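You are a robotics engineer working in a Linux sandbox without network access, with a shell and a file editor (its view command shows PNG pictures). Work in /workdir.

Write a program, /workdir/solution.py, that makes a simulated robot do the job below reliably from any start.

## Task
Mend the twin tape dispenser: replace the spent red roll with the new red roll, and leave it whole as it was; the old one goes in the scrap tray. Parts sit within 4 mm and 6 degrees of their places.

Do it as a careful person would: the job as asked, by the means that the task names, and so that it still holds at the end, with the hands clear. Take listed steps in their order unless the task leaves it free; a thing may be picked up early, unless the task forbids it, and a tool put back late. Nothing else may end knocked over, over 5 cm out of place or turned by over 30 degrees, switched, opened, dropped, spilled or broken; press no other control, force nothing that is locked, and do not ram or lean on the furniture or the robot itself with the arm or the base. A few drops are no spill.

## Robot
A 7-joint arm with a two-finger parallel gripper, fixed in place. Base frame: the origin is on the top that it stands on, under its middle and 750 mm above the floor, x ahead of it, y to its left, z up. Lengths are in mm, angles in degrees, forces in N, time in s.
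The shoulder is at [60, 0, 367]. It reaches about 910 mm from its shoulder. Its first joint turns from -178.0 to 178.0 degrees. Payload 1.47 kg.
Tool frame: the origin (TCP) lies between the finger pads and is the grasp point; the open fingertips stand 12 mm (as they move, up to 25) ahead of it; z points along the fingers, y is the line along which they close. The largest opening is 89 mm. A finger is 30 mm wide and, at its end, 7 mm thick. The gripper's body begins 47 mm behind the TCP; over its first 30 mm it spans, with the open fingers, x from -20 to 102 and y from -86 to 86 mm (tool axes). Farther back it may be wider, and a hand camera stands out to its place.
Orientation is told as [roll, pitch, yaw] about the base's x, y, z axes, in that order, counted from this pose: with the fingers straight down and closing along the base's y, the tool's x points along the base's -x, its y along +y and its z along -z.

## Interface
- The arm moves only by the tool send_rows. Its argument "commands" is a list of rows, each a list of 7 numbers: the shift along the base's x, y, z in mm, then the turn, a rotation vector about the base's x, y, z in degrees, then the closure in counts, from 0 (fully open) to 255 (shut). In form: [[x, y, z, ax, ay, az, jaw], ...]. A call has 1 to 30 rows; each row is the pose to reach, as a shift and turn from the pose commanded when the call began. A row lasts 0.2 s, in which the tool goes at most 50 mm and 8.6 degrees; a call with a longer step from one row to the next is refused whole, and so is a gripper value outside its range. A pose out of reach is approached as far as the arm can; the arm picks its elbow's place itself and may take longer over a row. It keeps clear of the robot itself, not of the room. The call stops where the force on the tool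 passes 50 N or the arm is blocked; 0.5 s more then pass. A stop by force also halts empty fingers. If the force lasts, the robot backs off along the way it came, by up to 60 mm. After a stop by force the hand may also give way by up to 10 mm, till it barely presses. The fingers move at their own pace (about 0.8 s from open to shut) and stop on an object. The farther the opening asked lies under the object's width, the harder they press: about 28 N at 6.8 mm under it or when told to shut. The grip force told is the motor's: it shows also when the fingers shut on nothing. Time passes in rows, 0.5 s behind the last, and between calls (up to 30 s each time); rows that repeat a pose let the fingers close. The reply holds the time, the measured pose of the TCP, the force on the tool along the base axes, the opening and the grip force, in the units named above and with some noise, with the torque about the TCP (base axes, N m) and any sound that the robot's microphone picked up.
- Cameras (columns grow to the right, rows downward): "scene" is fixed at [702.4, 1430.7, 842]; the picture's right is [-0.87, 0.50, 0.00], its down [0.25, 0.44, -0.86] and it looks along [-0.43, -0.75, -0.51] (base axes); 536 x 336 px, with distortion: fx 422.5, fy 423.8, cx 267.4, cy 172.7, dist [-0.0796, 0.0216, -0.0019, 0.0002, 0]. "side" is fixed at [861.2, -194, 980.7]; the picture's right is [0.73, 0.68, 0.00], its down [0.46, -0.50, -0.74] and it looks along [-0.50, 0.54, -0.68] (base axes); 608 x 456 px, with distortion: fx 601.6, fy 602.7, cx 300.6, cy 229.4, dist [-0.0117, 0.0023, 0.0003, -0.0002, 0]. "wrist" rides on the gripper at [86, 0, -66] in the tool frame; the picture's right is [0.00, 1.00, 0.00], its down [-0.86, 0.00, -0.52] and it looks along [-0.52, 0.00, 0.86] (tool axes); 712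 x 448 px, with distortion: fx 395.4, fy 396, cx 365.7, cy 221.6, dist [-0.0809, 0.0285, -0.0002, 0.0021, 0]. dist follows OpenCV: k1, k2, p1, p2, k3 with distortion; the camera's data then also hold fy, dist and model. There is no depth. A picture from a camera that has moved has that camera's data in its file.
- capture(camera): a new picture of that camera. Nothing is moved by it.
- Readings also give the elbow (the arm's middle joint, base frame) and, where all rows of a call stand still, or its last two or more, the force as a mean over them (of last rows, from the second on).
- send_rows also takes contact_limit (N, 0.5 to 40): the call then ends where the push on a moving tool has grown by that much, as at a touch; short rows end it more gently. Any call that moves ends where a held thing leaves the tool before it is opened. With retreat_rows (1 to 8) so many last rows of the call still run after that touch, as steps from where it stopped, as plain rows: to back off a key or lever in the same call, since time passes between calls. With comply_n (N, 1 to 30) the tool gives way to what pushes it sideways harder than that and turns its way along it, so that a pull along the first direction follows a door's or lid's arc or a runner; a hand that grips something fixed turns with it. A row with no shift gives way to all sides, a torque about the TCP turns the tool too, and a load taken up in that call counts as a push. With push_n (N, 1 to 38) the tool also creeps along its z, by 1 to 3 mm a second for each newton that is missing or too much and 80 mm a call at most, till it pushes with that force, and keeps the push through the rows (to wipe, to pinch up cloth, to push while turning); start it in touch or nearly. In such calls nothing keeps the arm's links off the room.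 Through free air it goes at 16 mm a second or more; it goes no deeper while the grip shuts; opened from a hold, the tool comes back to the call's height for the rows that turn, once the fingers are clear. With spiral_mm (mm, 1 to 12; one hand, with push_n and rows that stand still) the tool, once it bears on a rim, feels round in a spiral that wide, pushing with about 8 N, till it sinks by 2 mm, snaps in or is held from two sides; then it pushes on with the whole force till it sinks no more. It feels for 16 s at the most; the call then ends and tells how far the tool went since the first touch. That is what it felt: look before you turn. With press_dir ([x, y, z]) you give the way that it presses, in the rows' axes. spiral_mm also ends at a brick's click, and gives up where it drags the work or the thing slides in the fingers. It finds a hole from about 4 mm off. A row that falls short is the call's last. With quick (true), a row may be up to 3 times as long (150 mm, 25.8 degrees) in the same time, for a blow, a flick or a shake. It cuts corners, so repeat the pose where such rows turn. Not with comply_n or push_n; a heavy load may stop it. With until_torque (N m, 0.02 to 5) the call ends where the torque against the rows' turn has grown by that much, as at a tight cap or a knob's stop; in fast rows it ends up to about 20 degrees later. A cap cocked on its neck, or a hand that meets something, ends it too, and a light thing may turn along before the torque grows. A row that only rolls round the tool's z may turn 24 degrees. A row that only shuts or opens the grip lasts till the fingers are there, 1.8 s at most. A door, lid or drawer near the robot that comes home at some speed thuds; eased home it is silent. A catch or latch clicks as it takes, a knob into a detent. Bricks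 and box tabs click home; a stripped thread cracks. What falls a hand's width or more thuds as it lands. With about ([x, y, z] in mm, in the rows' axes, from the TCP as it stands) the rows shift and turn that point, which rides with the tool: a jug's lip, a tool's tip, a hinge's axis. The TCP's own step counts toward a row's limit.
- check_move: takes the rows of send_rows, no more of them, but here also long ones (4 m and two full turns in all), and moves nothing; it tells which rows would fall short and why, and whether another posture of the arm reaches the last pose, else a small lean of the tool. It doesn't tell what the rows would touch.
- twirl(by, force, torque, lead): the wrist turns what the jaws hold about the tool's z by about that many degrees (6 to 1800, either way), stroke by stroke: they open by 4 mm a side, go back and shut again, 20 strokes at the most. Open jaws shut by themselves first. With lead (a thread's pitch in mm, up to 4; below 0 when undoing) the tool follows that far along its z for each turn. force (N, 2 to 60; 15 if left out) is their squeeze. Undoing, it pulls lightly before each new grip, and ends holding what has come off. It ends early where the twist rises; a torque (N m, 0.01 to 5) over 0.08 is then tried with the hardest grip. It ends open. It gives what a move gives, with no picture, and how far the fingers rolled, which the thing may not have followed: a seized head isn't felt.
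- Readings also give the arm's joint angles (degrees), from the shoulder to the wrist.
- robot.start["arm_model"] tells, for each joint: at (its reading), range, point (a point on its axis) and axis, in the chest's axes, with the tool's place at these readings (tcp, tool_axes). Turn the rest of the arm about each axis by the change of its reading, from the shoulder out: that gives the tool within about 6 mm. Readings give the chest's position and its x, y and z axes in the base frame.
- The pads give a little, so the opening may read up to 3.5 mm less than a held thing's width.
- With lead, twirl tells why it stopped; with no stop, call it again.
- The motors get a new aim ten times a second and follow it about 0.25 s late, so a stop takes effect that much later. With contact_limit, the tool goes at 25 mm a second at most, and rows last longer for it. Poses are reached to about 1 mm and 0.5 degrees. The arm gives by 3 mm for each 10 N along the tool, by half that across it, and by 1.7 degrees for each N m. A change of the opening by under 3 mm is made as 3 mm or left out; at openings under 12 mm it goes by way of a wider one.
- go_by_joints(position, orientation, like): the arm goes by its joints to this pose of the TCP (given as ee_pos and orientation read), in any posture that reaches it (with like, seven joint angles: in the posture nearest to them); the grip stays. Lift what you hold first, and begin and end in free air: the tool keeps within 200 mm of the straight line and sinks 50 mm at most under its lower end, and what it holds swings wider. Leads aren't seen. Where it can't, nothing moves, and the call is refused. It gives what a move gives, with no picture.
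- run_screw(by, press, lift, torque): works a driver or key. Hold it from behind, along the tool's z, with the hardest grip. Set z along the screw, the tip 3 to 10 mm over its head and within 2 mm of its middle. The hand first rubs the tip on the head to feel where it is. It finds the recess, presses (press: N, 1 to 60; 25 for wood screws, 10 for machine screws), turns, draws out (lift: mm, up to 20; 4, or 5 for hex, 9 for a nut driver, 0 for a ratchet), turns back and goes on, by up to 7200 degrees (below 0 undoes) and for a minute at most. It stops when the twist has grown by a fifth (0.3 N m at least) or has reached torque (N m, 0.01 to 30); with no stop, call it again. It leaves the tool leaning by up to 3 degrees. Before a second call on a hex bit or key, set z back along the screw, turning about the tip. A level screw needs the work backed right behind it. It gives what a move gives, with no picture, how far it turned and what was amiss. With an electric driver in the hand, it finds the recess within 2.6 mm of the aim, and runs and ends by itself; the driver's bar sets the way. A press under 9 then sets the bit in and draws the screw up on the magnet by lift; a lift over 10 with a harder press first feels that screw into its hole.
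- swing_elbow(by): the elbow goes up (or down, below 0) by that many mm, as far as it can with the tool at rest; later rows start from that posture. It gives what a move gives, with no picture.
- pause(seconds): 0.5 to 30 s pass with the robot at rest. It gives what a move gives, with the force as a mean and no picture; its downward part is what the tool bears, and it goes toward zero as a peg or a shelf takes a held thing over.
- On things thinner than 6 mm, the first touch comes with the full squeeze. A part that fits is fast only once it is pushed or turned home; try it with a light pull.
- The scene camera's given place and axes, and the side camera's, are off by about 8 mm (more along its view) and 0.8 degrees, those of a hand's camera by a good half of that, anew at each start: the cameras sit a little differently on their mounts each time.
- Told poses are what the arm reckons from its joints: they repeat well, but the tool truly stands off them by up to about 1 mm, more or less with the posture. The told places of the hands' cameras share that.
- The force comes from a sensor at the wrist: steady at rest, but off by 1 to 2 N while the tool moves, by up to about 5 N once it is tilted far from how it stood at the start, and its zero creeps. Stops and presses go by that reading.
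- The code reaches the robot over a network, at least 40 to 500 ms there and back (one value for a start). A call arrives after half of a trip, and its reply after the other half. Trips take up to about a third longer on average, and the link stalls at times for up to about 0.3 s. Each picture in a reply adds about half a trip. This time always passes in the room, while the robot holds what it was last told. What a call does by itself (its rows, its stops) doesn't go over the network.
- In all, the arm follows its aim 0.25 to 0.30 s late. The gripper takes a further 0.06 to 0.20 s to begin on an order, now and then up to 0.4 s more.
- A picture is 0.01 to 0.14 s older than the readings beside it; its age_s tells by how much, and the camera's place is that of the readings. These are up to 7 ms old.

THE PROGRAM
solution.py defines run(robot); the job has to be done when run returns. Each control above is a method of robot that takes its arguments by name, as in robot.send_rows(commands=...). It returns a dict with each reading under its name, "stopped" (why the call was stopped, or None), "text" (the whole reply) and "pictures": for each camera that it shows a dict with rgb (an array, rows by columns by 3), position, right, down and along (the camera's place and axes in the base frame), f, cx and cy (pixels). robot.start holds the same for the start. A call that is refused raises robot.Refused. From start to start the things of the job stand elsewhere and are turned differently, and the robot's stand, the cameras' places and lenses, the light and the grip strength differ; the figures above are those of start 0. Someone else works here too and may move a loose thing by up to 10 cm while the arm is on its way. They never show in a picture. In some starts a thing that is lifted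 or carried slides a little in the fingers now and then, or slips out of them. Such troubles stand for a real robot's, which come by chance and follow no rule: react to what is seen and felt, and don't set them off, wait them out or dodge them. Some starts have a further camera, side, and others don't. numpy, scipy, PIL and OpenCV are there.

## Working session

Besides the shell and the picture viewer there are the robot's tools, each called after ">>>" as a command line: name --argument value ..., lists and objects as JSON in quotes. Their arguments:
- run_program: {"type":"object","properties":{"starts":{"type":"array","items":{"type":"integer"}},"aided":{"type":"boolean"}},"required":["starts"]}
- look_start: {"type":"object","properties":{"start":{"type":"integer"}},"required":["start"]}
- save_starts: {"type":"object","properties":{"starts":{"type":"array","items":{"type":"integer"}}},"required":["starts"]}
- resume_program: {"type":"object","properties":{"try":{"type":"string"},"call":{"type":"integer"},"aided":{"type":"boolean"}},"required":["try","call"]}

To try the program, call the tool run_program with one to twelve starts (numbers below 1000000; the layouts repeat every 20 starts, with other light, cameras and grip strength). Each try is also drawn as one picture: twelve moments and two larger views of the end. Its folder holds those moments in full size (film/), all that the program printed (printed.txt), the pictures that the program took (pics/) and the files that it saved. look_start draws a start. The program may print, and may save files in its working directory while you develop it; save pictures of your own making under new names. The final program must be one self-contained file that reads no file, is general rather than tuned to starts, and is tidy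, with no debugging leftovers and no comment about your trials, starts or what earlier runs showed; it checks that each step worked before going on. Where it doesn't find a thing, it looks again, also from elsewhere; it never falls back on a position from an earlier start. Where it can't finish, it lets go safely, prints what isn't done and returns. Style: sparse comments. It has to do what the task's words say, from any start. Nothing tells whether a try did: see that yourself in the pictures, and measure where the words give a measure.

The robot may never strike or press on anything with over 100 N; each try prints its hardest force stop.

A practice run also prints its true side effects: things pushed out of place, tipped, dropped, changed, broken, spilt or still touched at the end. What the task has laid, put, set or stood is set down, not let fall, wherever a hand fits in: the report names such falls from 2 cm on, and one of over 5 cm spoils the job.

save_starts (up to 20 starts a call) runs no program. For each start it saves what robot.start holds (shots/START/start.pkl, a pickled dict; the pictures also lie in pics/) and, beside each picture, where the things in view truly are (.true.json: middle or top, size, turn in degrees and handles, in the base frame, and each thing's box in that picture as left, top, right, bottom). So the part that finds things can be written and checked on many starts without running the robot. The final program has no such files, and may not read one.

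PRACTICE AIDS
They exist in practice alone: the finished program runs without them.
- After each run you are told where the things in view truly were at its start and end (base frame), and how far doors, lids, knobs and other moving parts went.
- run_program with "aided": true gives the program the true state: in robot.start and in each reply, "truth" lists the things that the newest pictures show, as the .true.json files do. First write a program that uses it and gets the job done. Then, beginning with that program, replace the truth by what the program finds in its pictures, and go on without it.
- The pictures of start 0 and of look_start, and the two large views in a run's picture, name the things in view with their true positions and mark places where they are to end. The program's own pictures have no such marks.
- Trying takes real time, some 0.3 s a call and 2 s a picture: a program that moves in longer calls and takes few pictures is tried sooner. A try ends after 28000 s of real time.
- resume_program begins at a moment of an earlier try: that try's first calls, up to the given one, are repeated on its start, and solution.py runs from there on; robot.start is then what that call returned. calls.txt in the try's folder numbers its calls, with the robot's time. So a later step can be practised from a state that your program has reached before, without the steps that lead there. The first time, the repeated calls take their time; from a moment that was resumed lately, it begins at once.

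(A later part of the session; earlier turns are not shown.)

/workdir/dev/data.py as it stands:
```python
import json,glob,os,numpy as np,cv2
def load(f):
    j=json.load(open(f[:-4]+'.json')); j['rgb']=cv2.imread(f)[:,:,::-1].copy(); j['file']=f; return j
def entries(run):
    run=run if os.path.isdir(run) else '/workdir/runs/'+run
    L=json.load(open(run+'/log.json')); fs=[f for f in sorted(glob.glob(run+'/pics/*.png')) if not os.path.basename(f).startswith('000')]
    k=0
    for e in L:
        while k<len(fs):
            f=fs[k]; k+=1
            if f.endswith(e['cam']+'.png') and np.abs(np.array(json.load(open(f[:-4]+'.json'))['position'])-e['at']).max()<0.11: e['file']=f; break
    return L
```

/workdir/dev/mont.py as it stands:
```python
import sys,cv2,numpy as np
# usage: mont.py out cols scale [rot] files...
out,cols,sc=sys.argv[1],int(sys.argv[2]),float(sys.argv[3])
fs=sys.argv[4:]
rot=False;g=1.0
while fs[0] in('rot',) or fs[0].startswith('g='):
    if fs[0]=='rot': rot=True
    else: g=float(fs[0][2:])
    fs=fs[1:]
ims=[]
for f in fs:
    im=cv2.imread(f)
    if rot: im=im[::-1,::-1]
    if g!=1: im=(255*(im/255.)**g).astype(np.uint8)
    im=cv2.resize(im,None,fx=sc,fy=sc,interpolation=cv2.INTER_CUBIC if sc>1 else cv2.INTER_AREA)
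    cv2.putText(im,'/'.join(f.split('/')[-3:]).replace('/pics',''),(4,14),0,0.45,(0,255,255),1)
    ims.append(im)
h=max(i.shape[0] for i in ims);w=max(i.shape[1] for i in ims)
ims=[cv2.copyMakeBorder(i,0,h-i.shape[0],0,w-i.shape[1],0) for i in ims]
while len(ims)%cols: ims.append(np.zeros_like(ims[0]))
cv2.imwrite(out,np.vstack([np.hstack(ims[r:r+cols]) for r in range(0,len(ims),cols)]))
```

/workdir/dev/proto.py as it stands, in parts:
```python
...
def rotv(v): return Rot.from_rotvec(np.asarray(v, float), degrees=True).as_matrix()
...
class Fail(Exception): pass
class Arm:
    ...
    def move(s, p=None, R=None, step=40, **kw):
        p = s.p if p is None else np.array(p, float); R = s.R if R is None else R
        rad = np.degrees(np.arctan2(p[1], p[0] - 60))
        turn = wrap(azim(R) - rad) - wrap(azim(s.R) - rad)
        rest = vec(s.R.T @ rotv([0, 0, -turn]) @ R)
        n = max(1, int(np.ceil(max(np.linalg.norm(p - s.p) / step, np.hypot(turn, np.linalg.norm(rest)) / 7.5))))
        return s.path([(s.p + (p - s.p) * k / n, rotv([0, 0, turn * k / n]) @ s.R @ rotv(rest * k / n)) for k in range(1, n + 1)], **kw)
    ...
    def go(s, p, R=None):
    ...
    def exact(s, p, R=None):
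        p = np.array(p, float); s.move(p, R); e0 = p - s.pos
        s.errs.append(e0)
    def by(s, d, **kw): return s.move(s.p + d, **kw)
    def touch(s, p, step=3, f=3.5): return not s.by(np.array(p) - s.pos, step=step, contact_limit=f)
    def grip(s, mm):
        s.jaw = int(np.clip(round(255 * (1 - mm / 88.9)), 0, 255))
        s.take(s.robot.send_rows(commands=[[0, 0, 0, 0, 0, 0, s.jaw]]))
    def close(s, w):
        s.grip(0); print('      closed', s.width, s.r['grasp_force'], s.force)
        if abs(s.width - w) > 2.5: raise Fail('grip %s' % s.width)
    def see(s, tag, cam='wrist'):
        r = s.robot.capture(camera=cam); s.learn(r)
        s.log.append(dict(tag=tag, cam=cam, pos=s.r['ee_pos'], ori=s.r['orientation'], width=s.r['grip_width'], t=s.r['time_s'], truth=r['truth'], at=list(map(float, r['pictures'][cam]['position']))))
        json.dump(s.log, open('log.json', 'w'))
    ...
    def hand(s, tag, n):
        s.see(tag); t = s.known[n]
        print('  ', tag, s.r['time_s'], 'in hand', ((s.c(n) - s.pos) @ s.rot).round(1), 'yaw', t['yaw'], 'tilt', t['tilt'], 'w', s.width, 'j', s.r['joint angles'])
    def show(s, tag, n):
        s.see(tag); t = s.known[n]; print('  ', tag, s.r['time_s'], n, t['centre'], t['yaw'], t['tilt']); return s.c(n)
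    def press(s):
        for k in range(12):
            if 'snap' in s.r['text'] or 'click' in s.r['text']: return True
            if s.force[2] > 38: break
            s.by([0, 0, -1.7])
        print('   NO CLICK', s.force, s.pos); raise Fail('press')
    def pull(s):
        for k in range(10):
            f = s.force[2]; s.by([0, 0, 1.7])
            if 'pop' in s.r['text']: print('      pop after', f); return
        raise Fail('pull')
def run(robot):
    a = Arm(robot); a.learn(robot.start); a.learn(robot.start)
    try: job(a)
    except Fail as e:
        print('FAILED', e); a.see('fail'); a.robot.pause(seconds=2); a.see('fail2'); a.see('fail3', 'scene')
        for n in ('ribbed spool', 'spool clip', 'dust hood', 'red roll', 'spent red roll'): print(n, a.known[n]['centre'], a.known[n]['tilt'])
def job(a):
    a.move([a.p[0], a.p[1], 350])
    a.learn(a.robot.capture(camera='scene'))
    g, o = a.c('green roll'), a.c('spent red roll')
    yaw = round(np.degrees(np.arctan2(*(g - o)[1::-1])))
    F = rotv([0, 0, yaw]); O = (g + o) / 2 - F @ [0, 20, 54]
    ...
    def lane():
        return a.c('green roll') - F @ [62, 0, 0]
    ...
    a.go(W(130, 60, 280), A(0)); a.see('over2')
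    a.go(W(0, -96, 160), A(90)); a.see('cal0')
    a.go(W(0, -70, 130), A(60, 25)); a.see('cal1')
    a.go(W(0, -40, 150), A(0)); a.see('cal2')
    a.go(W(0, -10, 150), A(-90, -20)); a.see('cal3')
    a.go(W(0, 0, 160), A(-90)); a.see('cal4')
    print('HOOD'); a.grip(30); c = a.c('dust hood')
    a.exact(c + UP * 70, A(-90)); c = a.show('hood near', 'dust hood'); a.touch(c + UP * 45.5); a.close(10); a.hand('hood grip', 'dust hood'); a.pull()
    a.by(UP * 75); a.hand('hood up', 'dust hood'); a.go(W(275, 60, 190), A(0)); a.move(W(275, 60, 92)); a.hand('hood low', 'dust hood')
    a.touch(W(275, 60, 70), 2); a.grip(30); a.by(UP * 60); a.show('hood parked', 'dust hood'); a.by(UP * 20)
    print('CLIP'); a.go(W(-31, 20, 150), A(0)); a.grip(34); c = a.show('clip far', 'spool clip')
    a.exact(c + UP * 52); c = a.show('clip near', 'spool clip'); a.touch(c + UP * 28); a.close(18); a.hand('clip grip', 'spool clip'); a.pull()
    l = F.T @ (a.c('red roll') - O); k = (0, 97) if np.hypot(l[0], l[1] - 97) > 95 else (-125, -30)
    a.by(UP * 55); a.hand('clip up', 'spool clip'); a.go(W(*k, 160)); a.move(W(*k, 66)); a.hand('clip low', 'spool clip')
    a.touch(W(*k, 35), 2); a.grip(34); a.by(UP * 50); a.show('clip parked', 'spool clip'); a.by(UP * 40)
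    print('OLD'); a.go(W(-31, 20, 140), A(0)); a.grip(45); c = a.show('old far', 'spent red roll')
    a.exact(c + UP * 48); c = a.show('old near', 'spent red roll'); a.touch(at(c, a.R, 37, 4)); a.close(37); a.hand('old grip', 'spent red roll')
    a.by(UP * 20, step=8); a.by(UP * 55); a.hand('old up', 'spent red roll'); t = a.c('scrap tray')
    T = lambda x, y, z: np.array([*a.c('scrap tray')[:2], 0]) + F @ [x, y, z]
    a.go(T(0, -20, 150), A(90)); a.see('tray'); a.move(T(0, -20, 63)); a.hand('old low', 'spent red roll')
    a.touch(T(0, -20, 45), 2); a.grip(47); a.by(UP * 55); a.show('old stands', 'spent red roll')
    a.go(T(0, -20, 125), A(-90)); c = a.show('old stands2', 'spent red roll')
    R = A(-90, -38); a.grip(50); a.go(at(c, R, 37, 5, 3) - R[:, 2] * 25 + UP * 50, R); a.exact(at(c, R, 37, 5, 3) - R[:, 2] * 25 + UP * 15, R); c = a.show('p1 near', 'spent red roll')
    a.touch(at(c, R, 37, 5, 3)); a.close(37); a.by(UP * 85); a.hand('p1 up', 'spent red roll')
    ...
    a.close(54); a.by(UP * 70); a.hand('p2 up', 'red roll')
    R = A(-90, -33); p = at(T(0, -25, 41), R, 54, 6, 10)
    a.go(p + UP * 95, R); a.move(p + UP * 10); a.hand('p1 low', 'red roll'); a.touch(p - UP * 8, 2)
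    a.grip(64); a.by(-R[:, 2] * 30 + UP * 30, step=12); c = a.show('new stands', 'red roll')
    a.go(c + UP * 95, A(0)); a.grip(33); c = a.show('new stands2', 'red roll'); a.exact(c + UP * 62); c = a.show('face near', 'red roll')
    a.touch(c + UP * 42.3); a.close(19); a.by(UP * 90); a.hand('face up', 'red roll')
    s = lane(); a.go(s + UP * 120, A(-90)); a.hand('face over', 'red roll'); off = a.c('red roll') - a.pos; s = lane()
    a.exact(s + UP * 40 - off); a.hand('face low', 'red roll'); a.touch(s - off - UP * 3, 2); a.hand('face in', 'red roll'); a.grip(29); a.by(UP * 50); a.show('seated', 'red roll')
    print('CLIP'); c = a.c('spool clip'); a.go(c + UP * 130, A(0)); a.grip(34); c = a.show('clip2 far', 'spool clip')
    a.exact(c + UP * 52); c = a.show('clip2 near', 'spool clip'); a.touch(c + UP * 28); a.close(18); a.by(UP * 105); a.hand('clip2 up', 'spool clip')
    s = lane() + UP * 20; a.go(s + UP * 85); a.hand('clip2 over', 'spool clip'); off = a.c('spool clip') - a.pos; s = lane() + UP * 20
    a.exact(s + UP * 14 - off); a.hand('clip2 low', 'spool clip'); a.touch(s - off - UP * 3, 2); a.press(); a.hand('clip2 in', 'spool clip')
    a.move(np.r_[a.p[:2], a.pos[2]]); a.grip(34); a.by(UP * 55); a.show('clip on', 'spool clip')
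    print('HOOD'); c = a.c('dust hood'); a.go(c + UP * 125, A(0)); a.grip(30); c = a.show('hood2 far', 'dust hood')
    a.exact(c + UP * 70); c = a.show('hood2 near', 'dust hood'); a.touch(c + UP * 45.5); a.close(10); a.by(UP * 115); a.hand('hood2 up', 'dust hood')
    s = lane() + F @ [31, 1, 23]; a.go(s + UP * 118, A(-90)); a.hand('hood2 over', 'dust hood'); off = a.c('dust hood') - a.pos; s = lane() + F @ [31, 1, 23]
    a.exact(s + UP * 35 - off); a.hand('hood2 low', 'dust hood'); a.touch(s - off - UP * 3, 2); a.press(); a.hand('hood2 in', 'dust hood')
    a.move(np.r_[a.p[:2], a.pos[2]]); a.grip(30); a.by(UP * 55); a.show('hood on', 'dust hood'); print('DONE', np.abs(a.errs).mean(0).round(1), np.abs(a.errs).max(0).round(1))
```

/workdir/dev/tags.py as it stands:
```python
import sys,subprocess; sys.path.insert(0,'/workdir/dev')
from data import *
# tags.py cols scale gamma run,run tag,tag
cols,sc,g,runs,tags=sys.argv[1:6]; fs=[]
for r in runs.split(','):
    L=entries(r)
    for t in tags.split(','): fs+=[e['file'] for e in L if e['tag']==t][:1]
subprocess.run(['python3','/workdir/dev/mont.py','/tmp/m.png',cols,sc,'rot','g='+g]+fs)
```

>>> resume_program --try "016_start0" --call 136 --aided true

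```text
start 0: the program ran to its end; ended at 196 s after 22 calls; force stops 0; side effects: red lane spool is still touched; picture: runs/018_start0/film.png
truly, at the start (base frame, mm): ribbed spool middle [180.0, 391.0, 54.0], turned 64.0 degrees; ribbed spool middle [180.0, 329.0, 54.0], turned 67.0 degrees; green roll middle [180.0, 391.0, 54.0], turned 64.0 degrees; spool clip middle [180.0, 391.0, 74.0], turned 90.0 degrees; red roll middle [240.0, 200.0, 20.0], turned 159.0 degrees; spool clip middle [180.0, 329.0, 74.0], turned 90.0 degrees; dust hood middle [179.0, 360.0, 77.0], turned 90.0 degrees; spent red roll middle [180.0, 329.0, 54.0], turned 67.0 degrees; scrap tray top [190.0, 522.0, 14.0], turned 90.0 degrees; twin tape dispenser middle [200.0, 360.0, 37.0], turned 90.0 degrees; tape work board middle [180.0, 380.0, 5.0], turned 90.0 degrees; scrap tray middle [190.0, 522.0, 24.0], turned 90.0 degrees
truly, at the end (base frame, mm): ribbed spool middle [180.0, 391.0, 54.0], turned 176.0 degrees; ribbed spool middle [177.0, 327.0, 73.0], turned 160.0 degrees; green roll middle [180.0, 391.0, 54.0], turned 176.0 degrees; spool clip middle [180.0, 391.0, 74.0], turned 90.0 degrees; red roll middle [177.0, 327.0, 73.0], turned 159.0 degrees; spool clip middle [110.0, 359.0, 19.0], turned 97.0 degrees; dust hood middle [140.0, 635.0, 35.0], turned -180.0 degrees; spent red roll middle [152.0, 522.0, 24.0], turned 161.0 degrees; scrap tray top [190.0, 522.0, 14.0], turned 90.0 degrees; twin tape dispenser middle [200.0, 360.0, 37.0], turned 90.0 degrees; tape work board middle [180.0, 380.0, 5.0], turned 90.0 degrees; scrap tray middle [190.0, 522.0, 24.0], turned 90.0 degrees; tape dispenser middle [16.0, 174.0, 22.0], turned 91.0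 degrees; tape spool middle [1.0, 174.0, 33.0], turned 118.0 degrees; nearly used-up tape roll middle [1.0, 171.0, 33.0], turned 106.0 degrees; full tape roll middle [-67.0, 343.0, 6.0], turned 90.0 degrees
[176.9 326.5 125.1] 9.4 [177. 326.  75.]
[177.1 325.9 115.6] [ 0.4 -0.1  0.8]
[177.3 326.2 115.6] [ 0.4 -0.6  2.7] [0.0, 0.07, 0.0] 9.4 [0.29, -0.48, 2.76]
   s 175.8 ribbed spool [177.0, 326.0, 75.0] 160.0 180
[177.3 326.2 115.5] [ 0.6 -0.3  4.7] [-0.03, 0.05, -0.01] 9.4 [0.59, -0.47, 4.71]
[177.3 326.2 115.5] [ 0.6 -0.6  4.6] [0.0, 0.05, -0.01] 9.4 [0.58, -0.37, 4.69]
[177.3 326.3 115.5] [ 0.3 -1.3  7.3] [-0.05, 0.05, 0.0] 9.4 [0.37, -1.36, 7.37]
   s 180.3 ribbed spool [177.0, 326.0, 75.0] 160.0 180
[177.4 326.3 115.4] [ 0.1 -2.3 10. ] [-0.08, 0.07, 0.0] 9.4 [0.09, -2.36, 10.05]
[177.4 326.4 115.1] [-0.2 -3.3 12.6] [-0.11, 0.08, 0.01] 9.4 [-0.24, -3.37, 12.67]
[177.5 326.4 115.1] [-0.3 -3.2 12.6] [-0.1, 0.06, -0.01] 9.4 [-0.12, -3.25, 12.72]
   s 184.7 ribbed spool [177.0, 326.0, 75.0] 160.0 180
[177.5 326.6 115.1] [-0.7 -4.3 15.5] [-0.13, 0.11, -0.02] 9.4 [-0.78, -4.38, 15.64]
[177.6 326.7 115. ] [-1.1 -5.5 18.2] [-0.13, 0.11, -0.02] 9.4 [-1.07, -5.35, 18.37]
[177.7 326.9 115. ] [-1.2 -6.5 21.3] [-0.16, 0.15, -0.01] 9.4 [-1.37, -6.42, 21.1]
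   s 189.3 ribbed spool [177.0, 327.0, 74.0] 160.0 180
[177.7 327.4 115. ] [-1.3 -6.2 20.9] [-0.13, 0.13, -0.02] 9.4 [-1.29, -6.09, 20.91]
[177.7 327.5 114.9] [-0.9 -6.  22.9] [-0.16, 0.12, -0.01] 9.4 [-0.96, -5.93, 22.84]
[177.8 327.7 114.9] [-1.2 -6.8 25.7] [-0.21, 0.12, 0.0] 9.7 [-1.14, -6.94, 25.56]
   s 193.8 ribbed spool [177.0, 327.0, 74.0] 160.0 180
       195.5 ['heard: snap'] [-1.2 -6.9 26. ]
[177.9 327.7 114. ] [-1.2 -6.9 26. ] [-0.23, 0.15, -0.01] 9.7 [-1.22, -6.94, 26.09]
   s 195.5 ribbed spool [177.0, 327.0, 73.0] 160.0 180
```

```bash
cd /workdir && sed -n 60,68p runs/016_start0/calls.txt; python3 - <<'E'
s=open('dev/proto.py').read()
s=s[:s.index('def run(robot)')]+'''
def run(robot):
    a=Arm(robot); a.known['green roll']=dict(centre=[180,391,54]); a.jaw=255
    rng=np.random.default_rng(0); P=a.pos.copy(); R=a.rot.copy()
    for k in range(14):
        a.move(P+[rng.uniform(-3,3),rng.uniform(-20,20),0], rotv([0,rng.uniform(-2,2),0])@R); a.hand('low','spool clip')
        a.touch(a.pos-UP*20,2); f=a.force.copy(); z=a.pos[2]
        a.grip(21.5); w=a.width; a.show('crack','spool clip'); a.grip(25); a.grip(34); c=a.show('open','spool clip'); print(k,f,z,w)
        if a.known['spool clip']['tilt']>20: break
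        a.move(c+UP*28+[rng.uniform(-1,1),0,0],R); a.close(18); a.by(UP*10)
'''
open('solution.py','w').write(s)
E
```

```text
60 73.2 s send_rows
61 73.4 s capture
62 74.5 s send_rows
63 74.8 s capture
64 77.9 s send_rows
65 79.3 s send_rows
66 79.5 s capture
67 81.0 s send_rows
68 82.3 s send_rows
```

>>> resume_program --try "016_start0" --call 63 --aided true

```text
start 0: the program ran to its end; ended at 83 s after 8 calls; force stops 0; side effects: none; picture: runs/019_start0/film.png
truly, at the start (base frame, mm): ribbed spool middle [180.0, 391.0, 54.0], turned 64.0 degrees; ribbed spool middle [180.0, 329.0, 54.0], turned 67.0 degrees; green roll middle [180.0, 391.0, 54.0], turned 64.0 degrees; spool clip middle [180.0, 391.0, 74.0], turned 90.0 degrees; red roll middle [240.0, 200.0, 20.0], turned 159.0 degrees; spool clip middle [180.0, 329.0, 74.0], turned 90.0 degrees; dust hood middle [179.0, 360.0, 77.0], turned 90.0 degrees; spent red roll middle [180.0, 329.0, 54.0], turned 67.0 degrees; scrap tray top [190.0, 522.0, 14.0], turned 90.0 degrees; twin tape dispenser middle [200.0, 360.0, 37.0], turned 90.0 degrees; tape work board middle [180.0, 380.0, 5.0], turned 90.0 degrees; scrap tray middle [190.0, 522.0, 24.0], turned 90.0 degrees
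truly, at the end (base frame, mm): ribbed spool middle [180.0, 391.0, 54.0], turned 178.0 degrees; ribbed spool middle [179.0, 329.0, 54.0], turned 0.0 degrees; green roll middle [180.0, 391.0, 54.0], turned 178.0 degrees; spool clip middle [180.0, 391.0, 74.0], turned 90.0 degrees; red roll middle [240.0, 200.0, 20.0], turned 159.0 degrees; spool clip middle [110.0, 359.0, 19.0], turned 97.0 degrees; dust hood middle [140.0, 635.0, 35.0], turned -180.0 degrees; spent red roll middle [179.0, 329.0, 54.0], turned 0.0 degrees; scrap tray top [190.0, 522.0, 14.0], turned 90.0 degrees; twin tape dispenser middle [200.0, 360.0, 37.0], turned 90.0 degrees; tape work board middle [180.0, 380.0, 5.0], turned 90.0 degrees; scrap tray middle [190.0, 522.0, 24.0], turned 90.0 degrees; tape dispenser middle [16.0, 174.0, 22.0], turned 91.0 degrees; nearly used-up tape roll middle [1.0, 171.0, 33.0], turned 106.0 degrees; full tape roll middle [-67.0, 343.0, 6.0], turned 90.0 degrees; blue cleaning cloth middle [163.0, 646.0, -147.0], its own corners [[306.0, 520.0, -147.0], [292.0, 780.0, -147.0], [29.0, 768.0, -147.0], [43.0, 509.0, -146.0]], 100% lying open
truly, parts that move: top pedestal drawer slides from 0 (shut) to 405 (open) mm: 0 at the start, 0 to 0 on the way, 0 at the end
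   low 76.4 in hand [ 39.  -73.5  81. ] yaw 97.0 tilt 90 w 0.0 j [61.3, 6.9, 7.4, 155.5, -9.4, 17.3, -12.3]
   crack 79.8 spool clip [110.0, 359.0, 19.0] 97.0 90
   open 83.1 spool clip [110.0, 359.0, 19.0] 97.0 90
0 [ 0.3 -0.4  0.8] 97.0 22.0
```

```bash
cd /workdir && grep -n " 64.2 \| 69.3 " runs/016_start0/calls.txt
```

```text
52:52 64.2 s send_rows
56:56 69.3 s send_rows
```

>>> resume_program --try "016_start0" --call 52 --aided true

```text
start 0: the program ran to its end; ended at 83 s after 19 calls; force stops 0; side effects: red lane clip is still touched; twin dispenser is still touched; picture: runs/020_start0/film.png
truly, at the start (base frame, mm): ribbed spool middle [180.0, 391.0, 54.0], turned 64.0 degrees; ribbed spool middle [180.0, 329.0, 54.0], turned 67.0 degrees; green roll middle [180.0, 391.0, 54.0], turned 64.0 degrees; spool clip middle [180.0, 391.0, 74.0], turned 90.0 degrees; red roll middle [240.0, 200.0, 20.0], turned 159.0 degrees; spool clip middle [180.0, 329.0, 74.0], turned 90.0 degrees; dust hood middle [179.0, 360.0, 77.0], turned 90.0 degrees; spent red roll middle [180.0, 329.0, 54.0], turned 67.0 degrees; scrap tray top [190.0, 522.0, 14.0], turned 90.0 degrees; twin tape dispenser middle [200.0, 360.0, 37.0], turned 90.0 degrees; tape work board middle [180.0, 380.0, 5.0], turned 90.0 degrees; scrap tray middle [190.0, 522.0, 24.0], turned 90.0 degrees
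truly, at the end (base frame, mm): ribbed spool middle [180.0, 391.0, 54.0], turned 180.0 degrees; ribbed spool middle [180.0, 329.0, 54.0], turned 180.0 degrees; green roll middle [180.0, 391.0, 54.0], turned 180.0 degrees; spool clip middle [180.0, 391.0, 74.0], turned 90.0 degrees; red roll middle [240.0, 200.0, 20.0], turned 159.0 degrees; spool clip middle [103.0, 376.0, 26.0], turned 90.0 degrees; dust hood middle [140.0, 635.0, 35.0], turned -180.0 degrees; spent red roll middle [180.0, 329.0, 54.0], turned 180.0 degrees; scrap tray top [190.0, 522.0, 14.0], turned 90.0 degrees; tape work board middle [180.0, 380.0, 5.0], turned 90.0 degrees; twin tape dispenser middle [200.0, 360.0, 37.0], turned 90.0 degrees; scrap tray middle [190.0, 522.0, 24.0], turned 90.0 degrees; full tape roll middle [-67.0, 343.0, 6.0], turned 90.0 degrees; tape dispenser middle [16.0, 174.0, 22.0], turned 91.0 degrees; blue cleaning cloth middle [163.0, 646.0, -147.0], its own corners [[306.0, 520.0, -147.0], [292.0, 780.0, -147.0], [29.0, 768.0, -147.0], [43.0, 509.0, -146.0]], 100% lying open; tape dispenser leaflet middle [-56.0, 699.0, 133.0], turned 89.0 degrees
truly, parts that move: top pedestal drawer slides from 0 (shut) to 405 (open) mm: 0 at the start, 0 to 0 on the way, 0 at the end
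   low 65.2 in hand [ 0.1 -0.3 27.8] yaw 90.0 tilt 2 w 18.0 j [76.9, 16.7, 4.0, 151.9, -16.1, 11.6, 6.5]
   crack 69.0 spool clip [105.0, 351.0, 27.0] 90.0 0
   open 72.0 spool clip [100.0, 351.0, 27.0] 90.0 16
0 [ 0.3 -0.2  0.2] 54.9 21.6
      closed 19.1 27.4 [ 0.2 -0.2  0.4]
   low 76.6 in hand [-0.4  2.7 28.7] yaw 90.0 tilt 11 w 19.1 j [70.3, 19.8, 10.4, 146.5, -11.5, 14.5, 1.2]
   crack 80.5 spool clip [106.0, 376.0, 27.0] 90.0 15
   open 83.0 spool clip [103.0, 376.0, 26.0] 90.0 27
1 [ 0.2 -0.5  0.3] 55.5 21.6
```

```bash
cd /workdir
python3 - <<'E'
s=open('dev/proto.py').read()
s=s[:s.index('def run(robot)')]+'''
def run(robot):
    a=Arm(robot); a.known['green roll']=dict(centre=[180,391,54]); a.jaw=255
    a.by(UP*30); R1=a.R.copy()
    for th,gap in ((20,1.5),(25,1.5),(15,1.5),(20,3),(20,0.5)):
        a.hand('low','spool clip'); h=(a.c('spool clip')-a.pos)@a.rot
        T=rotv([0,th,0]); R=T@R1; t=np.radians(th); d=6.5/np.cos(t)+10*np.tan(t)+gap
        c=np.array([85-d,470,0])+T@[-2.5,0,17]; p=c-R@h
        a.move(p+UP*40,R); a.move(p+UP*8); a.touch(p-UP*5,1.5,2.5); print(th,gap,'want',p,a.pos,a.force); a.show('down','spool clip')
        a.grip(22); a.show('crack','spool clip'); a.grip(34); a.show('open','spool clip'); a.by(-R[:,2]*30); a.robot.pause(seconds=30); a.robot.pause(seconds=30); c=a.show('60s','spool clip')
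        tl=a.known['spool clip']['tilt']
        if tl>50: break
        R=rotv([0,tl,0])@R1; a.move(c-R[:,2]*55,R); a.move(c-R[:,2]*32); a.close(18); a.by(UP*40); a.move(None,R1)
'''
open('solution.py','w').write(s)
E
```

```text
(no output)
```

>>> resume_program --try "016_start0" --call 52 --aided true

```text
start 0: the program ran to its end; ended at 137 s after 14 calls; force stops 0; side effects: none; picture: runs/021_start0/film.png
truly, at the start (base frame, mm): ribbed spool middle [180.0, 391.0, 54.0], turned 64.0 degrees; ribbed spool middle [180.0, 329.0, 54.0], turned 67.0 degrees; green roll middle [180.0, 391.0, 54.0], turned 64.0 degrees; spool clip middle [180.0, 391.0, 74.0], turned 90.0 degrees; red roll middle [240.0, 200.0, 20.0], turned 159.0 degrees; spool clip middle [180.0, 329.0, 74.0], turned 90.0 degrees; dust hood middle [179.0, 360.0, 77.0], turned 90.0 degrees; spent red roll middle [180.0, 329.0, 54.0], turned 67.0 degrees; scrap tray top [190.0, 522.0, 14.0], turned 90.0 degrees; twin tape dispenser middle [200.0, 360.0, 37.0], turned 90.0 degrees; tape work board middle [180.0, 380.0, 5.0], turned 90.0 degrees; scrap tray middle [190.0, 522.0, 24.0], turned 90.0 degrees
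truly, at the end (base frame, mm): ribbed spool middle [180.0, 391.0, 54.0], turned 178.0 degrees; ribbed spool middle [180.0, 329.0, 54.0], turned 179.0 degrees; green roll middle [180.0, 391.0, 54.0], turned 178.0 degrees; spool clip middle [180.0, 391.0, 74.0], turned 90.0 degrees; red roll middle [240.0, 200.0, 20.0], turned 159.0 degrees; spool clip middle [72.0, 470.0, 13.0], turned 89.0 degrees; dust hood middle [140.0, 635.0, 35.0], turned -180.0 degrees; spent red roll middle [180.0, 329.0, 54.0], turned 179.0 degrees; scrap tray top [190.0, 522.0, 14.0], turned 90.0 degrees; scrap tray middle [190.0, 522.0, 24.0], turned 90.0 degrees; tape work board middle [180.0, 380.0, 5.0], turned 90.0 degrees; twin tape dispenser middle [200.0, 360.0, 37.0], turned 90.0 degrees; full tape roll middle [-67.0, 343.0, 6.0], turned 90.0 degrees; tape dispenser leaflet middle [-56.0, 699.0, 133.0], turned 89.0 degrees; blue cleaning cloth middle [163.0, 646.0, -147.0], its own corners [[306.0, 520.0, -147.0], [292.0, 780.0, -147.0], [29.0, 768.0, -147.0], [43.0, 509.0, -146.0]], 100% lying open; tape dispenser middle [16.0, 174.0, 22.0], turned 91.0 degrees
   low 65.3 in hand [ 0.4  0.4 28. ] yaw 90.0 tilt 0 w 18.0 j [69.6, 11.2, 12.2, 151.1, -7.8, 18.0, -1.0]
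20 1.5 want [ 85.60828453 469.60069874  43.27826492] [ 86.  469.9  42.4] [ 0.  -0.1  0.3]
   down 70.6 spool clip [76.0, 470.0, 16.0] 90.0 20
   crack 72.1 spool clip [77.0, 470.0, 16.0] 90.0 24
   open 73.7 spool clip [77.0, 470.0, 13.0] 90.0 43
   60s 74.9 spool clip [72.0, 470.0, 13.0] 89.0 66
```

```bash
cd /workdir
python3 - <<'E'
s=open('dev/proto.py').read()
a=s.index("    def press(s)"); b=s.index("    def pull(s)")
s=s[:a]+'''    def press(s):
        for k in range(14):
            if 'snap' in s.r['text'] or 'click' in s.r['text']: return True
            if s.force[2] > 40: break
            f = s.force.copy()
            try: s.by(np.r_[s.force[:2] * 0.12, -1.6], step=0.41)
            except Fail:
                if 'snap' not in s.r['text']: raise
            print('      press', s.pos, s.force)
        print('   NO CLICK', s.force, s.pos); raise Fail('press')
'''+s[b:]
a=s.index("    print('CLIP'); a.go(W(-31"); b=s.index("    print('OLD')")
s=s[:a]+'''    print('CLIP'); a.go(W(-31, 20, 160), A(0)); a.grip(34); c = a.show('clip top', 'spool clip'); R = A(0, -30); G = F @ [19.6, 0, 30.4]
    a.go(c + G + UP * 45, R); a.see('clip far'); a.exact(c + G + UP * 22); c = a.show('clip near', 'spool clip'); a.touch(c + G); a.close(18); a.hand('clip grip', 'spool clip'); a.pull()
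    a.by(UP * 55); a.hand('clip up', 'spool clip'); G2 = F @ [-30.4, 0, 19.6]; p = W(300, -60, 24.5) + G2
    a.go(p + UP * 90, A(0, 60)); a.move(p + UP * 14); a.hand('clip low', 'spool clip')
    a.touch(p - UP * 6, 2); a.grip(34); a.by(UP * 25 - a.R[:, 2] * 20); a.show('clip parked', 'spool clip'); a.by(UP * 70)
'''+s[b:]
a=s.index("    print('CLIP'); c = a.c('spool clip')"); b=s.index("    print('HOOD'); c = a.c('dust hood'); a.go")
s=s[:a]+'''    print('CLIP'); c = a.c('spool clip'); a.go(c + G2 + UP * 100, A(0, 60)); a.grip(34); c = a.show('clip2 far', 'spool clip')
    a.exact(c + G2 + UP * 18 - a.R[:, 2] * 15); c = a.show('clip2 near', 'spool clip'); a.touch(c + G2); a.close(18); a.by(UP * 110); a.hand('clip2 up', 'spool clip')
    s = lane() + UP * 20; a.go(s + G + UP * 55, A(0, -30)); a.hand('clip2 over', 'spool clip'); off = a.c('spool clip') - a.pos; s = lane() + UP * 20
    a.exact(s + UP * 14 - off); a.hand('clip2 low', 'spool clip'); a.touch(s - off - UP * 3, 2); a.hand('clip2 touch', 'spool clip'); a.press(); a.hand('clip2 in', 'spool clip')
    a.move(np.r_[a.p[:2], a.pos[2]]); a.grip(34); a.by(UP * 55); a.show('clip on', 'spool clip')
'''+s[b:]
s=s.replace("W(275, 60,","W(275, 70,")
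open('dev/proto.py','w').write(s)
E
cp dev/proto.py solution.py
```

```text
(no output)
```

>>> run_program --starts '[0]' --aided true

```text
start 0: the program ran to its end; ended at 321 s after 237 calls; force stops 0; side effects: none; picture: runs/022_start0/film.png
truly, at the start (base frame, mm): ribbed spool middle [180.0, 391.0, 54.0], turned 64.0 degrees; ribbed spool middle [180.0, 329.0, 54.0], turned 67.0 degrees; green roll middle [180.0, 391.0, 54.0], turned 64.0 degrees; spool clip middle [180.0, 391.0, 74.0], turned 90.0 degrees; red roll middle [240.0, 200.0, 20.0], turned 159.0 degrees; spool clip middle [180.0, 329.0, 74.0], turned 90.0 degrees; dust hood middle [179.0, 360.0, 77.0], turned 90.0 degrees; spent red roll middle [180.0, 329.0, 54.0], turned 67.0 degrees; scrap tray top [190.0, 522.0, 14.0], turned 90.0 degrees; twin tape dispenser middle [200.0, 360.0, 37.0], turned 90.0 degrees; tape work board middle [180.0, 380.0, 5.0], turned 90.0 degrees; scrap tray middle [190.0, 522.0, 24.0], turned 90.0 degrees
truly, at the end (base frame, mm): ribbed spool middle [179.0, 391.0, 54.0], turned 177.0 degrees; ribbed spool middle [179.0, 330.0, 54.0], turned 0.0 degrees; green roll middle [179.0, 391.0, 54.0], turned 177.0 degrees; spool clip middle [179.0, 391.0, 74.0], turned 90.0 degrees; red roll middle [179.0, 330.0, 54.0], turned 0.0 degrees; spool clip middle [180.0, 329.0, 74.0], turned 90.0 degrees; dust hood middle [178.0, 360.0, 77.0], turned 90.0 degrees; spent red roll middle [152.0, 521.0, 24.0], turned 149.0 degrees; scrap tray top [190.0, 522.0, 14.0], turned 90.0 degrees; twin tape dispenser middle [199.0, 360.0, 37.0], turned 90.0 degrees; tape work board middle [180.0, 380.0, 5.0], turned 90.0 degrees; scrap tray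 middle [190.0, 522.0, 24.0], turned 90.0 degrees; tape dispenser middle [16.0, 174.0, 22.0], turned 91.0 degrees; full tape roll middle [-67.0, 343.0, 6.0], turned 90.0 degrees; tape dispenser leaflet middle [-56.0, 699.0, 133.0], turned 89.0 degrees; blue cleaning cloth middle [163.0, 646.0, -147.0], its own corners [[306.0, 520.0, -147.0], [292.0, 780.0, -147.0], [29.0, 768.0, -147.0], [43.0, 509.0, -146.0]], 100% lying open
truly, parts that move: top pedestal drawer slides from 0 (shut) to 405 (open) mm: 0 at the start, 0 to 0 on the way, 0 at the end
45.] [ 65.  20.   0. 129.  69.  31. -45.]
      go [  70.   38.    0.  107.  142.   29. -156.] [  71.   38.   -1.  107.  142.   30. -155.]
   clip2 far 256.4 spool clip [259.0, 660.0, 25.0] -90.0 90
   clip2 near 258.1 spool clip [259.0, 660.0, 25.0] -90.0 90
      closed 18.0 27.4 [-0.8 -0.4  0.8]
   clip2 up 263.9 in hand [-1.6  0.3 35.7] yaw -175.0 tilt 90 w 18.0 j [71.8, 36.6, -2.2, 108.0, 140.7, 29.1, -153.7]
      go [ 58.  28.  -1. 116.  58.  57. -89.] [ 55.  28.   1. 116.  57.  56. -88.]
      go [ 62.  26.  -1. 112.  22.  67. -50.] [ 60.  26.   2. 112.  21.  67. -49.]
      go [ 75.  19.   0. 122.  -8.  69. -10.] [ 74.  19.   2. 122.  -8.  69.  -9.]
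   clip2 over 270.4 in hand [-3.2  0.6 35.8] yaw 90.0 tilt 0 w 18.0 j [73.7, 19.0, 1.7, 121.8, -8.4, 68.7, -9.2]
   clip2 low 272.0 in hand [-2.3 -0.7 36. ] yaw 90.0 tilt 0 w 18.0 j [73.4, 24.6, 2.0, 122.1, -9.0, 63.0, -8.1]
   clip2 touch 274.5 in hand [-2.7  0.4 36.5] yaw 90.0 tilt 0 w 18.0 j [73.3, 25.9, 2.0, 122.1, -9.2, 61.6, -7.9]
      press [179.  349.6 105. ] [ 3.6 -0.7  1.1]
      press [179.2 349.7 104.9] [ 2.4 -1.   2.8]
      press [179.5 350.1 104.5] [ 1.8 -2.4  8.4]
       281.4 ['heard: snap'] [ 2.7 -2.9  9.4]
      press [179.6 349.2 103.9] [ 2.7 -2.9  9.4]
   clip2 in 281.4 in hand [-2.4  0.4 36. ] yaw 90.0 tilt 0 w 18.0 j [73.2, 26.5, 2.0, 121.9, -9.4, 61.5, -7.8]
   clip on 285.3 spool clip [180.0, 329.0, 74.0] 90.0 0
HOOD
   hood2 far 288.6 dust hood [130.0, 635.0, 35.0] -180.0 0
   hood2 near 290.1 dust hood [130.0, 635.0, 35.0] -180.0 0
      closed 10.1 27.6 [0.6 0.1 0. ]
   hood2 up 295.7 in hand [ 0.7 -0.4 44.8] yaw -180.0 tilt 0 w 10.1 j [82.0, 40.7, 2.4, 80.8, -1.9, 58.7, -5.2]
   hood2 over 298.6 in hand [-0.2  0.1 45.6] yaw 90.0 tilt 0 w 10.1 j [75.0, -4.3, -3.1, 146.3, -0.4, 38.0, 72.2]
   hood2 low 299.9 in hand [-0.2  0.7 45.5] yaw 90.0 tilt 0 w 10.1 j [74.6, 1.6, -2.7, 147.5, 0.0, 30.8, 71.7]
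      press [178.2 360.2 123.9] [ 0.7 -0.1  2.5]
      press [178.5 360.5 123.8] [ 0.3 -1.9  7.6]
      press [178.5 360.5 123.8] [ 0.6 -2.   9.7]
      press [178.7 360.9 123.8] [-1.3 -3.2 14.3]
      press [178.7 360.8 123.8] [-1.  -2.6 15.9]
      press [178.7 361.1 123.6] [-1.7 -4.4 20.7]
       316.2 ['heard: snap'] [-2.1 -6.1 23.8]
      press [178.6 360.2 122.8] [-2.1 -6.1 23.8]
   hood2 in 316.2 in hand [-0.5  0.4 45.8] yaw 90.0 tilt 0 w 10.1 j [73.7, 7.8, -1.9, 148.2, 1.1, 23.7, 70.7]
   hood on 320.6 dust hood [178.0, 360.0, 77.0] 90.0 0
DONE [0.2 0.3 0.2] [0.8 0.7 0.7]
```

```bash
cd /workdir && cat runs/022_start0/printed.txt | cut -c1-170 | sed -n 1,110p
```

```text
      go [ 51.  -8.   3. 126.   0.  62. -36.] [ 47.  -9.   7. 127.   1.  62. -37.]
      go [ 67.  -9.   0. 131.  -0.  58.  67.] [ 64.  -9.   3. 132.   1.  58.  67.]
HOOD
   hood near 28.8 dust hood [179.0, 360.0, 77.0] 90.0 0
      closed 10.1 28.0 [0.  0.6 0.1]
   hood grip 33.1 in hand [-0.5  0.7 45.2] yaw 90.0 tilt 0 w 10.1 j [68.5, 7.9, 3.1, 148.0, -1.2, 23.9, 72.6]
       36.4 ['heard: pop'] [ 0.2  0.  -0.8]
      pop after -8.0
   hood up 37.5 in hand [-0.3  0.3 44.7] yaw 90.0 tilt 0 w 10.1 j [67.7, -5.4, 4.0, 146.0, 0.6, 39.4, 71.3]
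   hood low 41.8 in hand [-1.1  0.3 46.5] yaw -180.0 tilt 0 w 10.1 j [83.8, 50.3, -0.1, 82.2, 0.0, 47.6, -6.4]
   hood parked 47.3 dust hood [130.0, 635.0, 35.0] -180.0 0
CLIP
   clip top 52.3 spool clip [180.0, 328.0, 74.0] 90.0 0
   clip near 55.8 spool clip [180.0, 328.0, 74.0] 90.0 0
      closed 18.0 28.4 [-0.3  0.7 -0.1]
   clip grip 60.1 in hand [-1.5  0.4 36. ] yaw 90.0 tilt 0 w 18.0 j [72.6, 26.1, 2.6, 122.5, -9.7, 61.2, -7.8]
       61.4 ['heard: pop'] [ 0.7  0.1 -0.6]
      pop after -0.1
   clip up 62.7 in hand [-1.6  0.4 36.3] yaw 90.0 tilt 0 w 18.0 j [71.8, 18.5, 3.5, 122.1, -8.9, 68.9, -9.1]
      go [ 54.  30.   2. 115.  57.  57. -90.] [ 52.  30.   4. 115.  56.  56. -89.]
      go [  69.   40.    0.  107.  142.   30. -157.] [  70.   40.   -1.  107.  142.   30. -156.]
   clip low 69.4 in hand [-0.8 -1.2 35.2] yaw -116.0 tilt 90 w 18.0 j [71.3, 50.5, -3.1, 102.3, 146.8, 36.5, -160.8]
   clip parked 75.1 spool clip [259.0, 660.0, 25.0] -90.0 90
OLD
      go [ 66.  19.  -1. 130.  67.  31. -87.] [ 65.  19.  -1. 130.  66.  32. -88.]
      go [ 70.   0.   0. 154.   0.  26. -20.] [ 72.   0.  -2. 154.   0.  26. -20.]
   old far 82.5 spent red roll [180.0, 328.0, 54.0] 178.0 90
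   old near 83.8 spent red roll [180.0, 328.0, 54.0] 178.0 90
      closed 36.7 28.1 [-0.4 -0.1  2.7]
   old grip 88.6 in hand [-0.6 -0.2 22.4] yaw 168.0 tilt 90 w 36.7 j [70.5, 13.7, -0.4, 153.2, 1.4, 13.0, -21.5]
   old up 91.5 in hand [-0.2 -0.  22.8] yaw 176.0 tilt 90 w 36.7 j [69.9, -2.1, 0.0, 153.7, 0.5, 28.4, -20.8]
   old low 96.2 in hand [ 0.4 -0.5 22.6] yaw -35.0 tilt 90 w 36.7 j [70.9, 38.8, 3.1, 110.2, -4.1, 31.1, -103.0]
   old stands 101.1 spent red roll [210.0, 524.0, 32.0] -90.0 90
      go [ 72.  31.   2. 111.  -2.  37. -14.] [ 73.  31.   1. 111.  -1.  37. -15.]
      go [ 74.  31.   0. 111.   0.  38.  74.] [ 75.  30.  -1. 111.   1.  38.  74.]
   old stands2 106.8 spent red roll [210.0, 524.0, 32.0] -90.0 90
   p1 near 110.8 spent red roll [210.0, 524.0, 32.0] -90.0 90
      closed 36.7 27.5 [-0.1  0.   0.4]
   p1 up 117.4 in hand [-2.7  0.3 18.9] yaw -90.0 tilt 90 w 36.7 j [57.7, 44.6, 3.2, 89.0, 32.3, 70.6, 42.8]
      go [ 58.  40.   2. 100.  47.  66. -49.] [ 56.  40.   5. 100.  46.  65. -48.]
      go [  61.   35.    0.  111.   64.   61. -141.] [  58.   35.    4.  112.   62.   60. -140.]
   p2 low 124.5 in hand [-2.3 -0.9 17.9] yaw 149.0 tilt 180 w 36.7 j [57.9, 46.0, 3.9, 107.1, 65.1, 56.0, -146.8]
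       127.0 ['heard: pop'] [-0.4 -0.2 -0.3]
   p2 popped 128.6 in hand [-2.6 -0.2 18.4] yaw 149.0 tilt 180 w 36.7 j [57.5, 48.6, 4.5, 106.0, 65.5, 55.1, -148.1]
   spool stands 131.7 ribbed spool [152.0, 520.0, 38.0] 148.0 177
NEW
   new far 137.7 red roll [240.0, 200.0, 20.0] 159.0 0
   new near 139.5 red roll [240.0, 200.0, 20.0] 159.0 0
      closed 54.0 27.0 [ 0.6 -0.2  0.3]
   new up 146.4 in hand [ 0.2 -0.6 18.4] yaw 159.0 tilt 0 w 54.0 j [46.0, -18.0, 2.5, 169.2, 1.8, 28.7, -43.5]
   new low 150.9 in hand [-0.7 -0.  17.9] yaw 159.0 tilt 0 w 54.0 j [65.0, 7.4, 4.9, 154.7, -2.1, 18.0, -18.2]
   new lies 156.1 red roll [176.0, 324.0, 74.0] 159.0 0
SPOOL
   spool far 159.5 ribbed spool [152.0, 520.0, 38.0] 148.0 177
   spool near 161.1 ribbed spool [152.0, 520.0, 38.0] 148.0 177
      closed 29.9 27.3 [0.6 0.  0.5]
   spool up 168.3 in hand [ 0.4  0.6 35.1] yaw 149.0 tilt 177 w 29.9 j [77.2, 24.3, 2.9, 114.6, -1.9, 41.1, -8.7]
   spool over 170.4 in hand [-0.7  0.1 36.3] yaw 149.0 tilt 177 w 29.9 j [68.4, -4.8, 2.0, 154.5, 0.3, 30.2, -19.7]
   spool low 171.7 in hand [-0.5 -0.3 35.8] yaw 149.0 tilt 177 w 29.9 j [68.3, -2.3, 2.1, 154.6, 0.1, 27.7, -19.6]
   spool in 176.6 in hand [-0.3 -0.4 35.3] yaw 149.0 tilt 177 w 29.9 j [68.0, 5.4, 2.4, 154.8, -0.8, 19.9, -18.8]
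   spool sits 180.4 ribbed spool [175.0, 324.0, 75.0] 149.0 180
      press [175.6 324.6 115.1] [ 0.7 -0.1  4.6]
      press [175.5 324.7 115.1] [ 0.5 -1.1  7.4]
      press [175.6 324.8 115. ] [-0.2 -3.2 12.9]
      press [175.7 324.9 115. ] [-1.8 -3.4 15.4]
      press [175.7 325.  114.9] [-0.3 -5.1 20. ]
      press [175.9 325.1 114.9] [-1.8 -3.6 21.6]
       196.0 ['heard: snap'] [-1.7 -4.9 24.7]
      press [176.2 325.  113.9] [-1.7 -4.9 24.7]
   clicked 198.8 red roll [176.0, 325.0, 74.0] 159.0 0
TURN
      go [ 52.   6.   2. 141.  28.  53. -83.] [ 58.   6.  -3. 141.  28.  54. -84.]
      go [  33.   14.    0.  143.   57.   68. -157.] [  32.   14.    1.  143.   57.   68. -157.]
   p2 near 204.9 red roll [176.0, 325.0, 74.0] 159.0 0
      closed 54.0 27.9 [-0.2 -0.3  0.4]
   p2 up 211.7 in hand [-10.8  -1.   16.7] yaw 159.0 tilt 0 w 54.0 j [33.3, 12.3, 5.9, 145.7, 61.7, 64.2, -156.0]
      go [ 49.  26.   3. 120.  48.  65. -56.] [ 46.  26.   6. 120.  47.  64. -56.]
      go [61. 41.  0. 91. 31. 68. 44.] [60. 41.  1. 92. 30. 68. 44.]
   p1 low 219.3 in hand [-10.7   1.2  17. ] yaw 90.0 tilt 90 w 54.0 j [59.6, 50.8, 2.4, 89.5, 31.1, 60.6, 40.6]
   new stands 225.1 red roll [214.0, 520.0, 41.0] 90.0 90
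   new stands2 229.0 red roll [214.0, 520.0, 41.0] 90.0 90
   face near 230.5 red roll [214.0, 520.0, 41.0] 90.0 90
      closed 18.7 28.4 [0.5 0.  0.7]
   face up 235.7 in hand [ 0.6  0.6 42.2] yaw 88.0 tilt 90 w 18.7 j [70.5, 25.0, 3.3, 110.8, -2.0, 44.3, -15.0]
   face over 238.8 in hand [ 0.8  0.5 42.3] yaw -2.0 tilt 89 w 18.7 j [73.2, -6.2, -3.3, 152.7, -0.7, 33.7, 70.4]
   face low 240.1 in hand [-0.2  0.2 42.3] yaw -2.0 tilt 89 w 18.7 j [73.0, 0.9, -2.7, 153.5, 0.0, 25.7, 70.0]
   face in 245.6 in hand [-0.1  0.2 43. ] yaw -2.0 tilt 89 w 18.7 j [68.4, 9.3, 1.6, 153.3, -1.2, 17.4, 70.8]
   seated 248.6 red roll [179.0, 330.0, 54.0] 0.0 90
CLIP
      go [ 64.  20.   1. 129.  68.  31. -45.] [ 65.  20.   0. 129.  69.  31. -45.]
      go [  70.   38.    0.  107.  142.   29. -156.] [  71.   38.   -1.  107.  142.   30. -155.]
   clip2 far 256.4 spool clip [259.0, 660.0, 25.0] -90.0 90
   clip2 near 258.1 spool clip [259.0, 660.0, 25.0] -90.0 90
      closed 18.0 27.4 [-0.8 -0.4  0.8]
   clip2 up 263.9 in hand [-1.6  0.3 35.7] yaw -175.0 tilt 90 w 18.0 j [71.8, 36.6, -2.2, 108.0, 140.7, 29.1, -153.7]
      go [ 58.  28.  -1. 116.  58.  57. -89.] [ 55.  28.   1. 116.  57.  56. -88.]
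      go [ 62.  26.  -1. 112.  22.  67. -50.] [ 60.  26.   2. 112.  21.  67. -49.]
      go [ 75.  19.   0. 122.  -8.  69. -10.] [ 74.  19.   2. 122.  -8.  69.  -9.]
   clip2 over 270.4 in hand [-3.2  0.6 35.8] yaw 90.0 tilt 0 w 18.0 j [73.7, 19.0, 1.7, 121.8, -8.4, 68.7, -9.2]
   clip2 low 272.0 in hand [-2.3 -0.7 36. ] yaw 90.0 tilt 0 w 18.0 j [73.4, 24.6, 2.0, 122.1, -9.0, 63.0, -8.1]
   clip2 touch 274.5 in hand [-2.7  0.4 36.5] yaw 90.0 tilt 0 w 18.0 j [73.3, 25.9, 2.0, 122.1, -9.2, 61.6, -7.9]
      press [179.  349.6 105. ] [ 3.6 -0.7  1.1]
      press [179.2 349.7 104.9] [ 2.4 -1.   2.8]
      press [179.5 350.1 104.5] [ 1.8 -2.4  8.4]
       281.4 ['heard: snap'] [ 2.7 -2.9  9.4]
      press [179.6 349.2 103.9] [ 2.7 -2.9  9.4]
   clip2 in 281.4 in hand [-2.4  0.4 36. ] yaw 90.0 tilt 0 w 18.0 j [73.2, 26.5, 2.0, 121.9, -9.4, 61.5, -7.8]
   clip on 285.3 spool clip [180.0, 329.0, 74.0] 90.0 0
HOOD
   hood2 far 288.6 dust hood [130.0, 635.0, 35.0] -180.0 0
```

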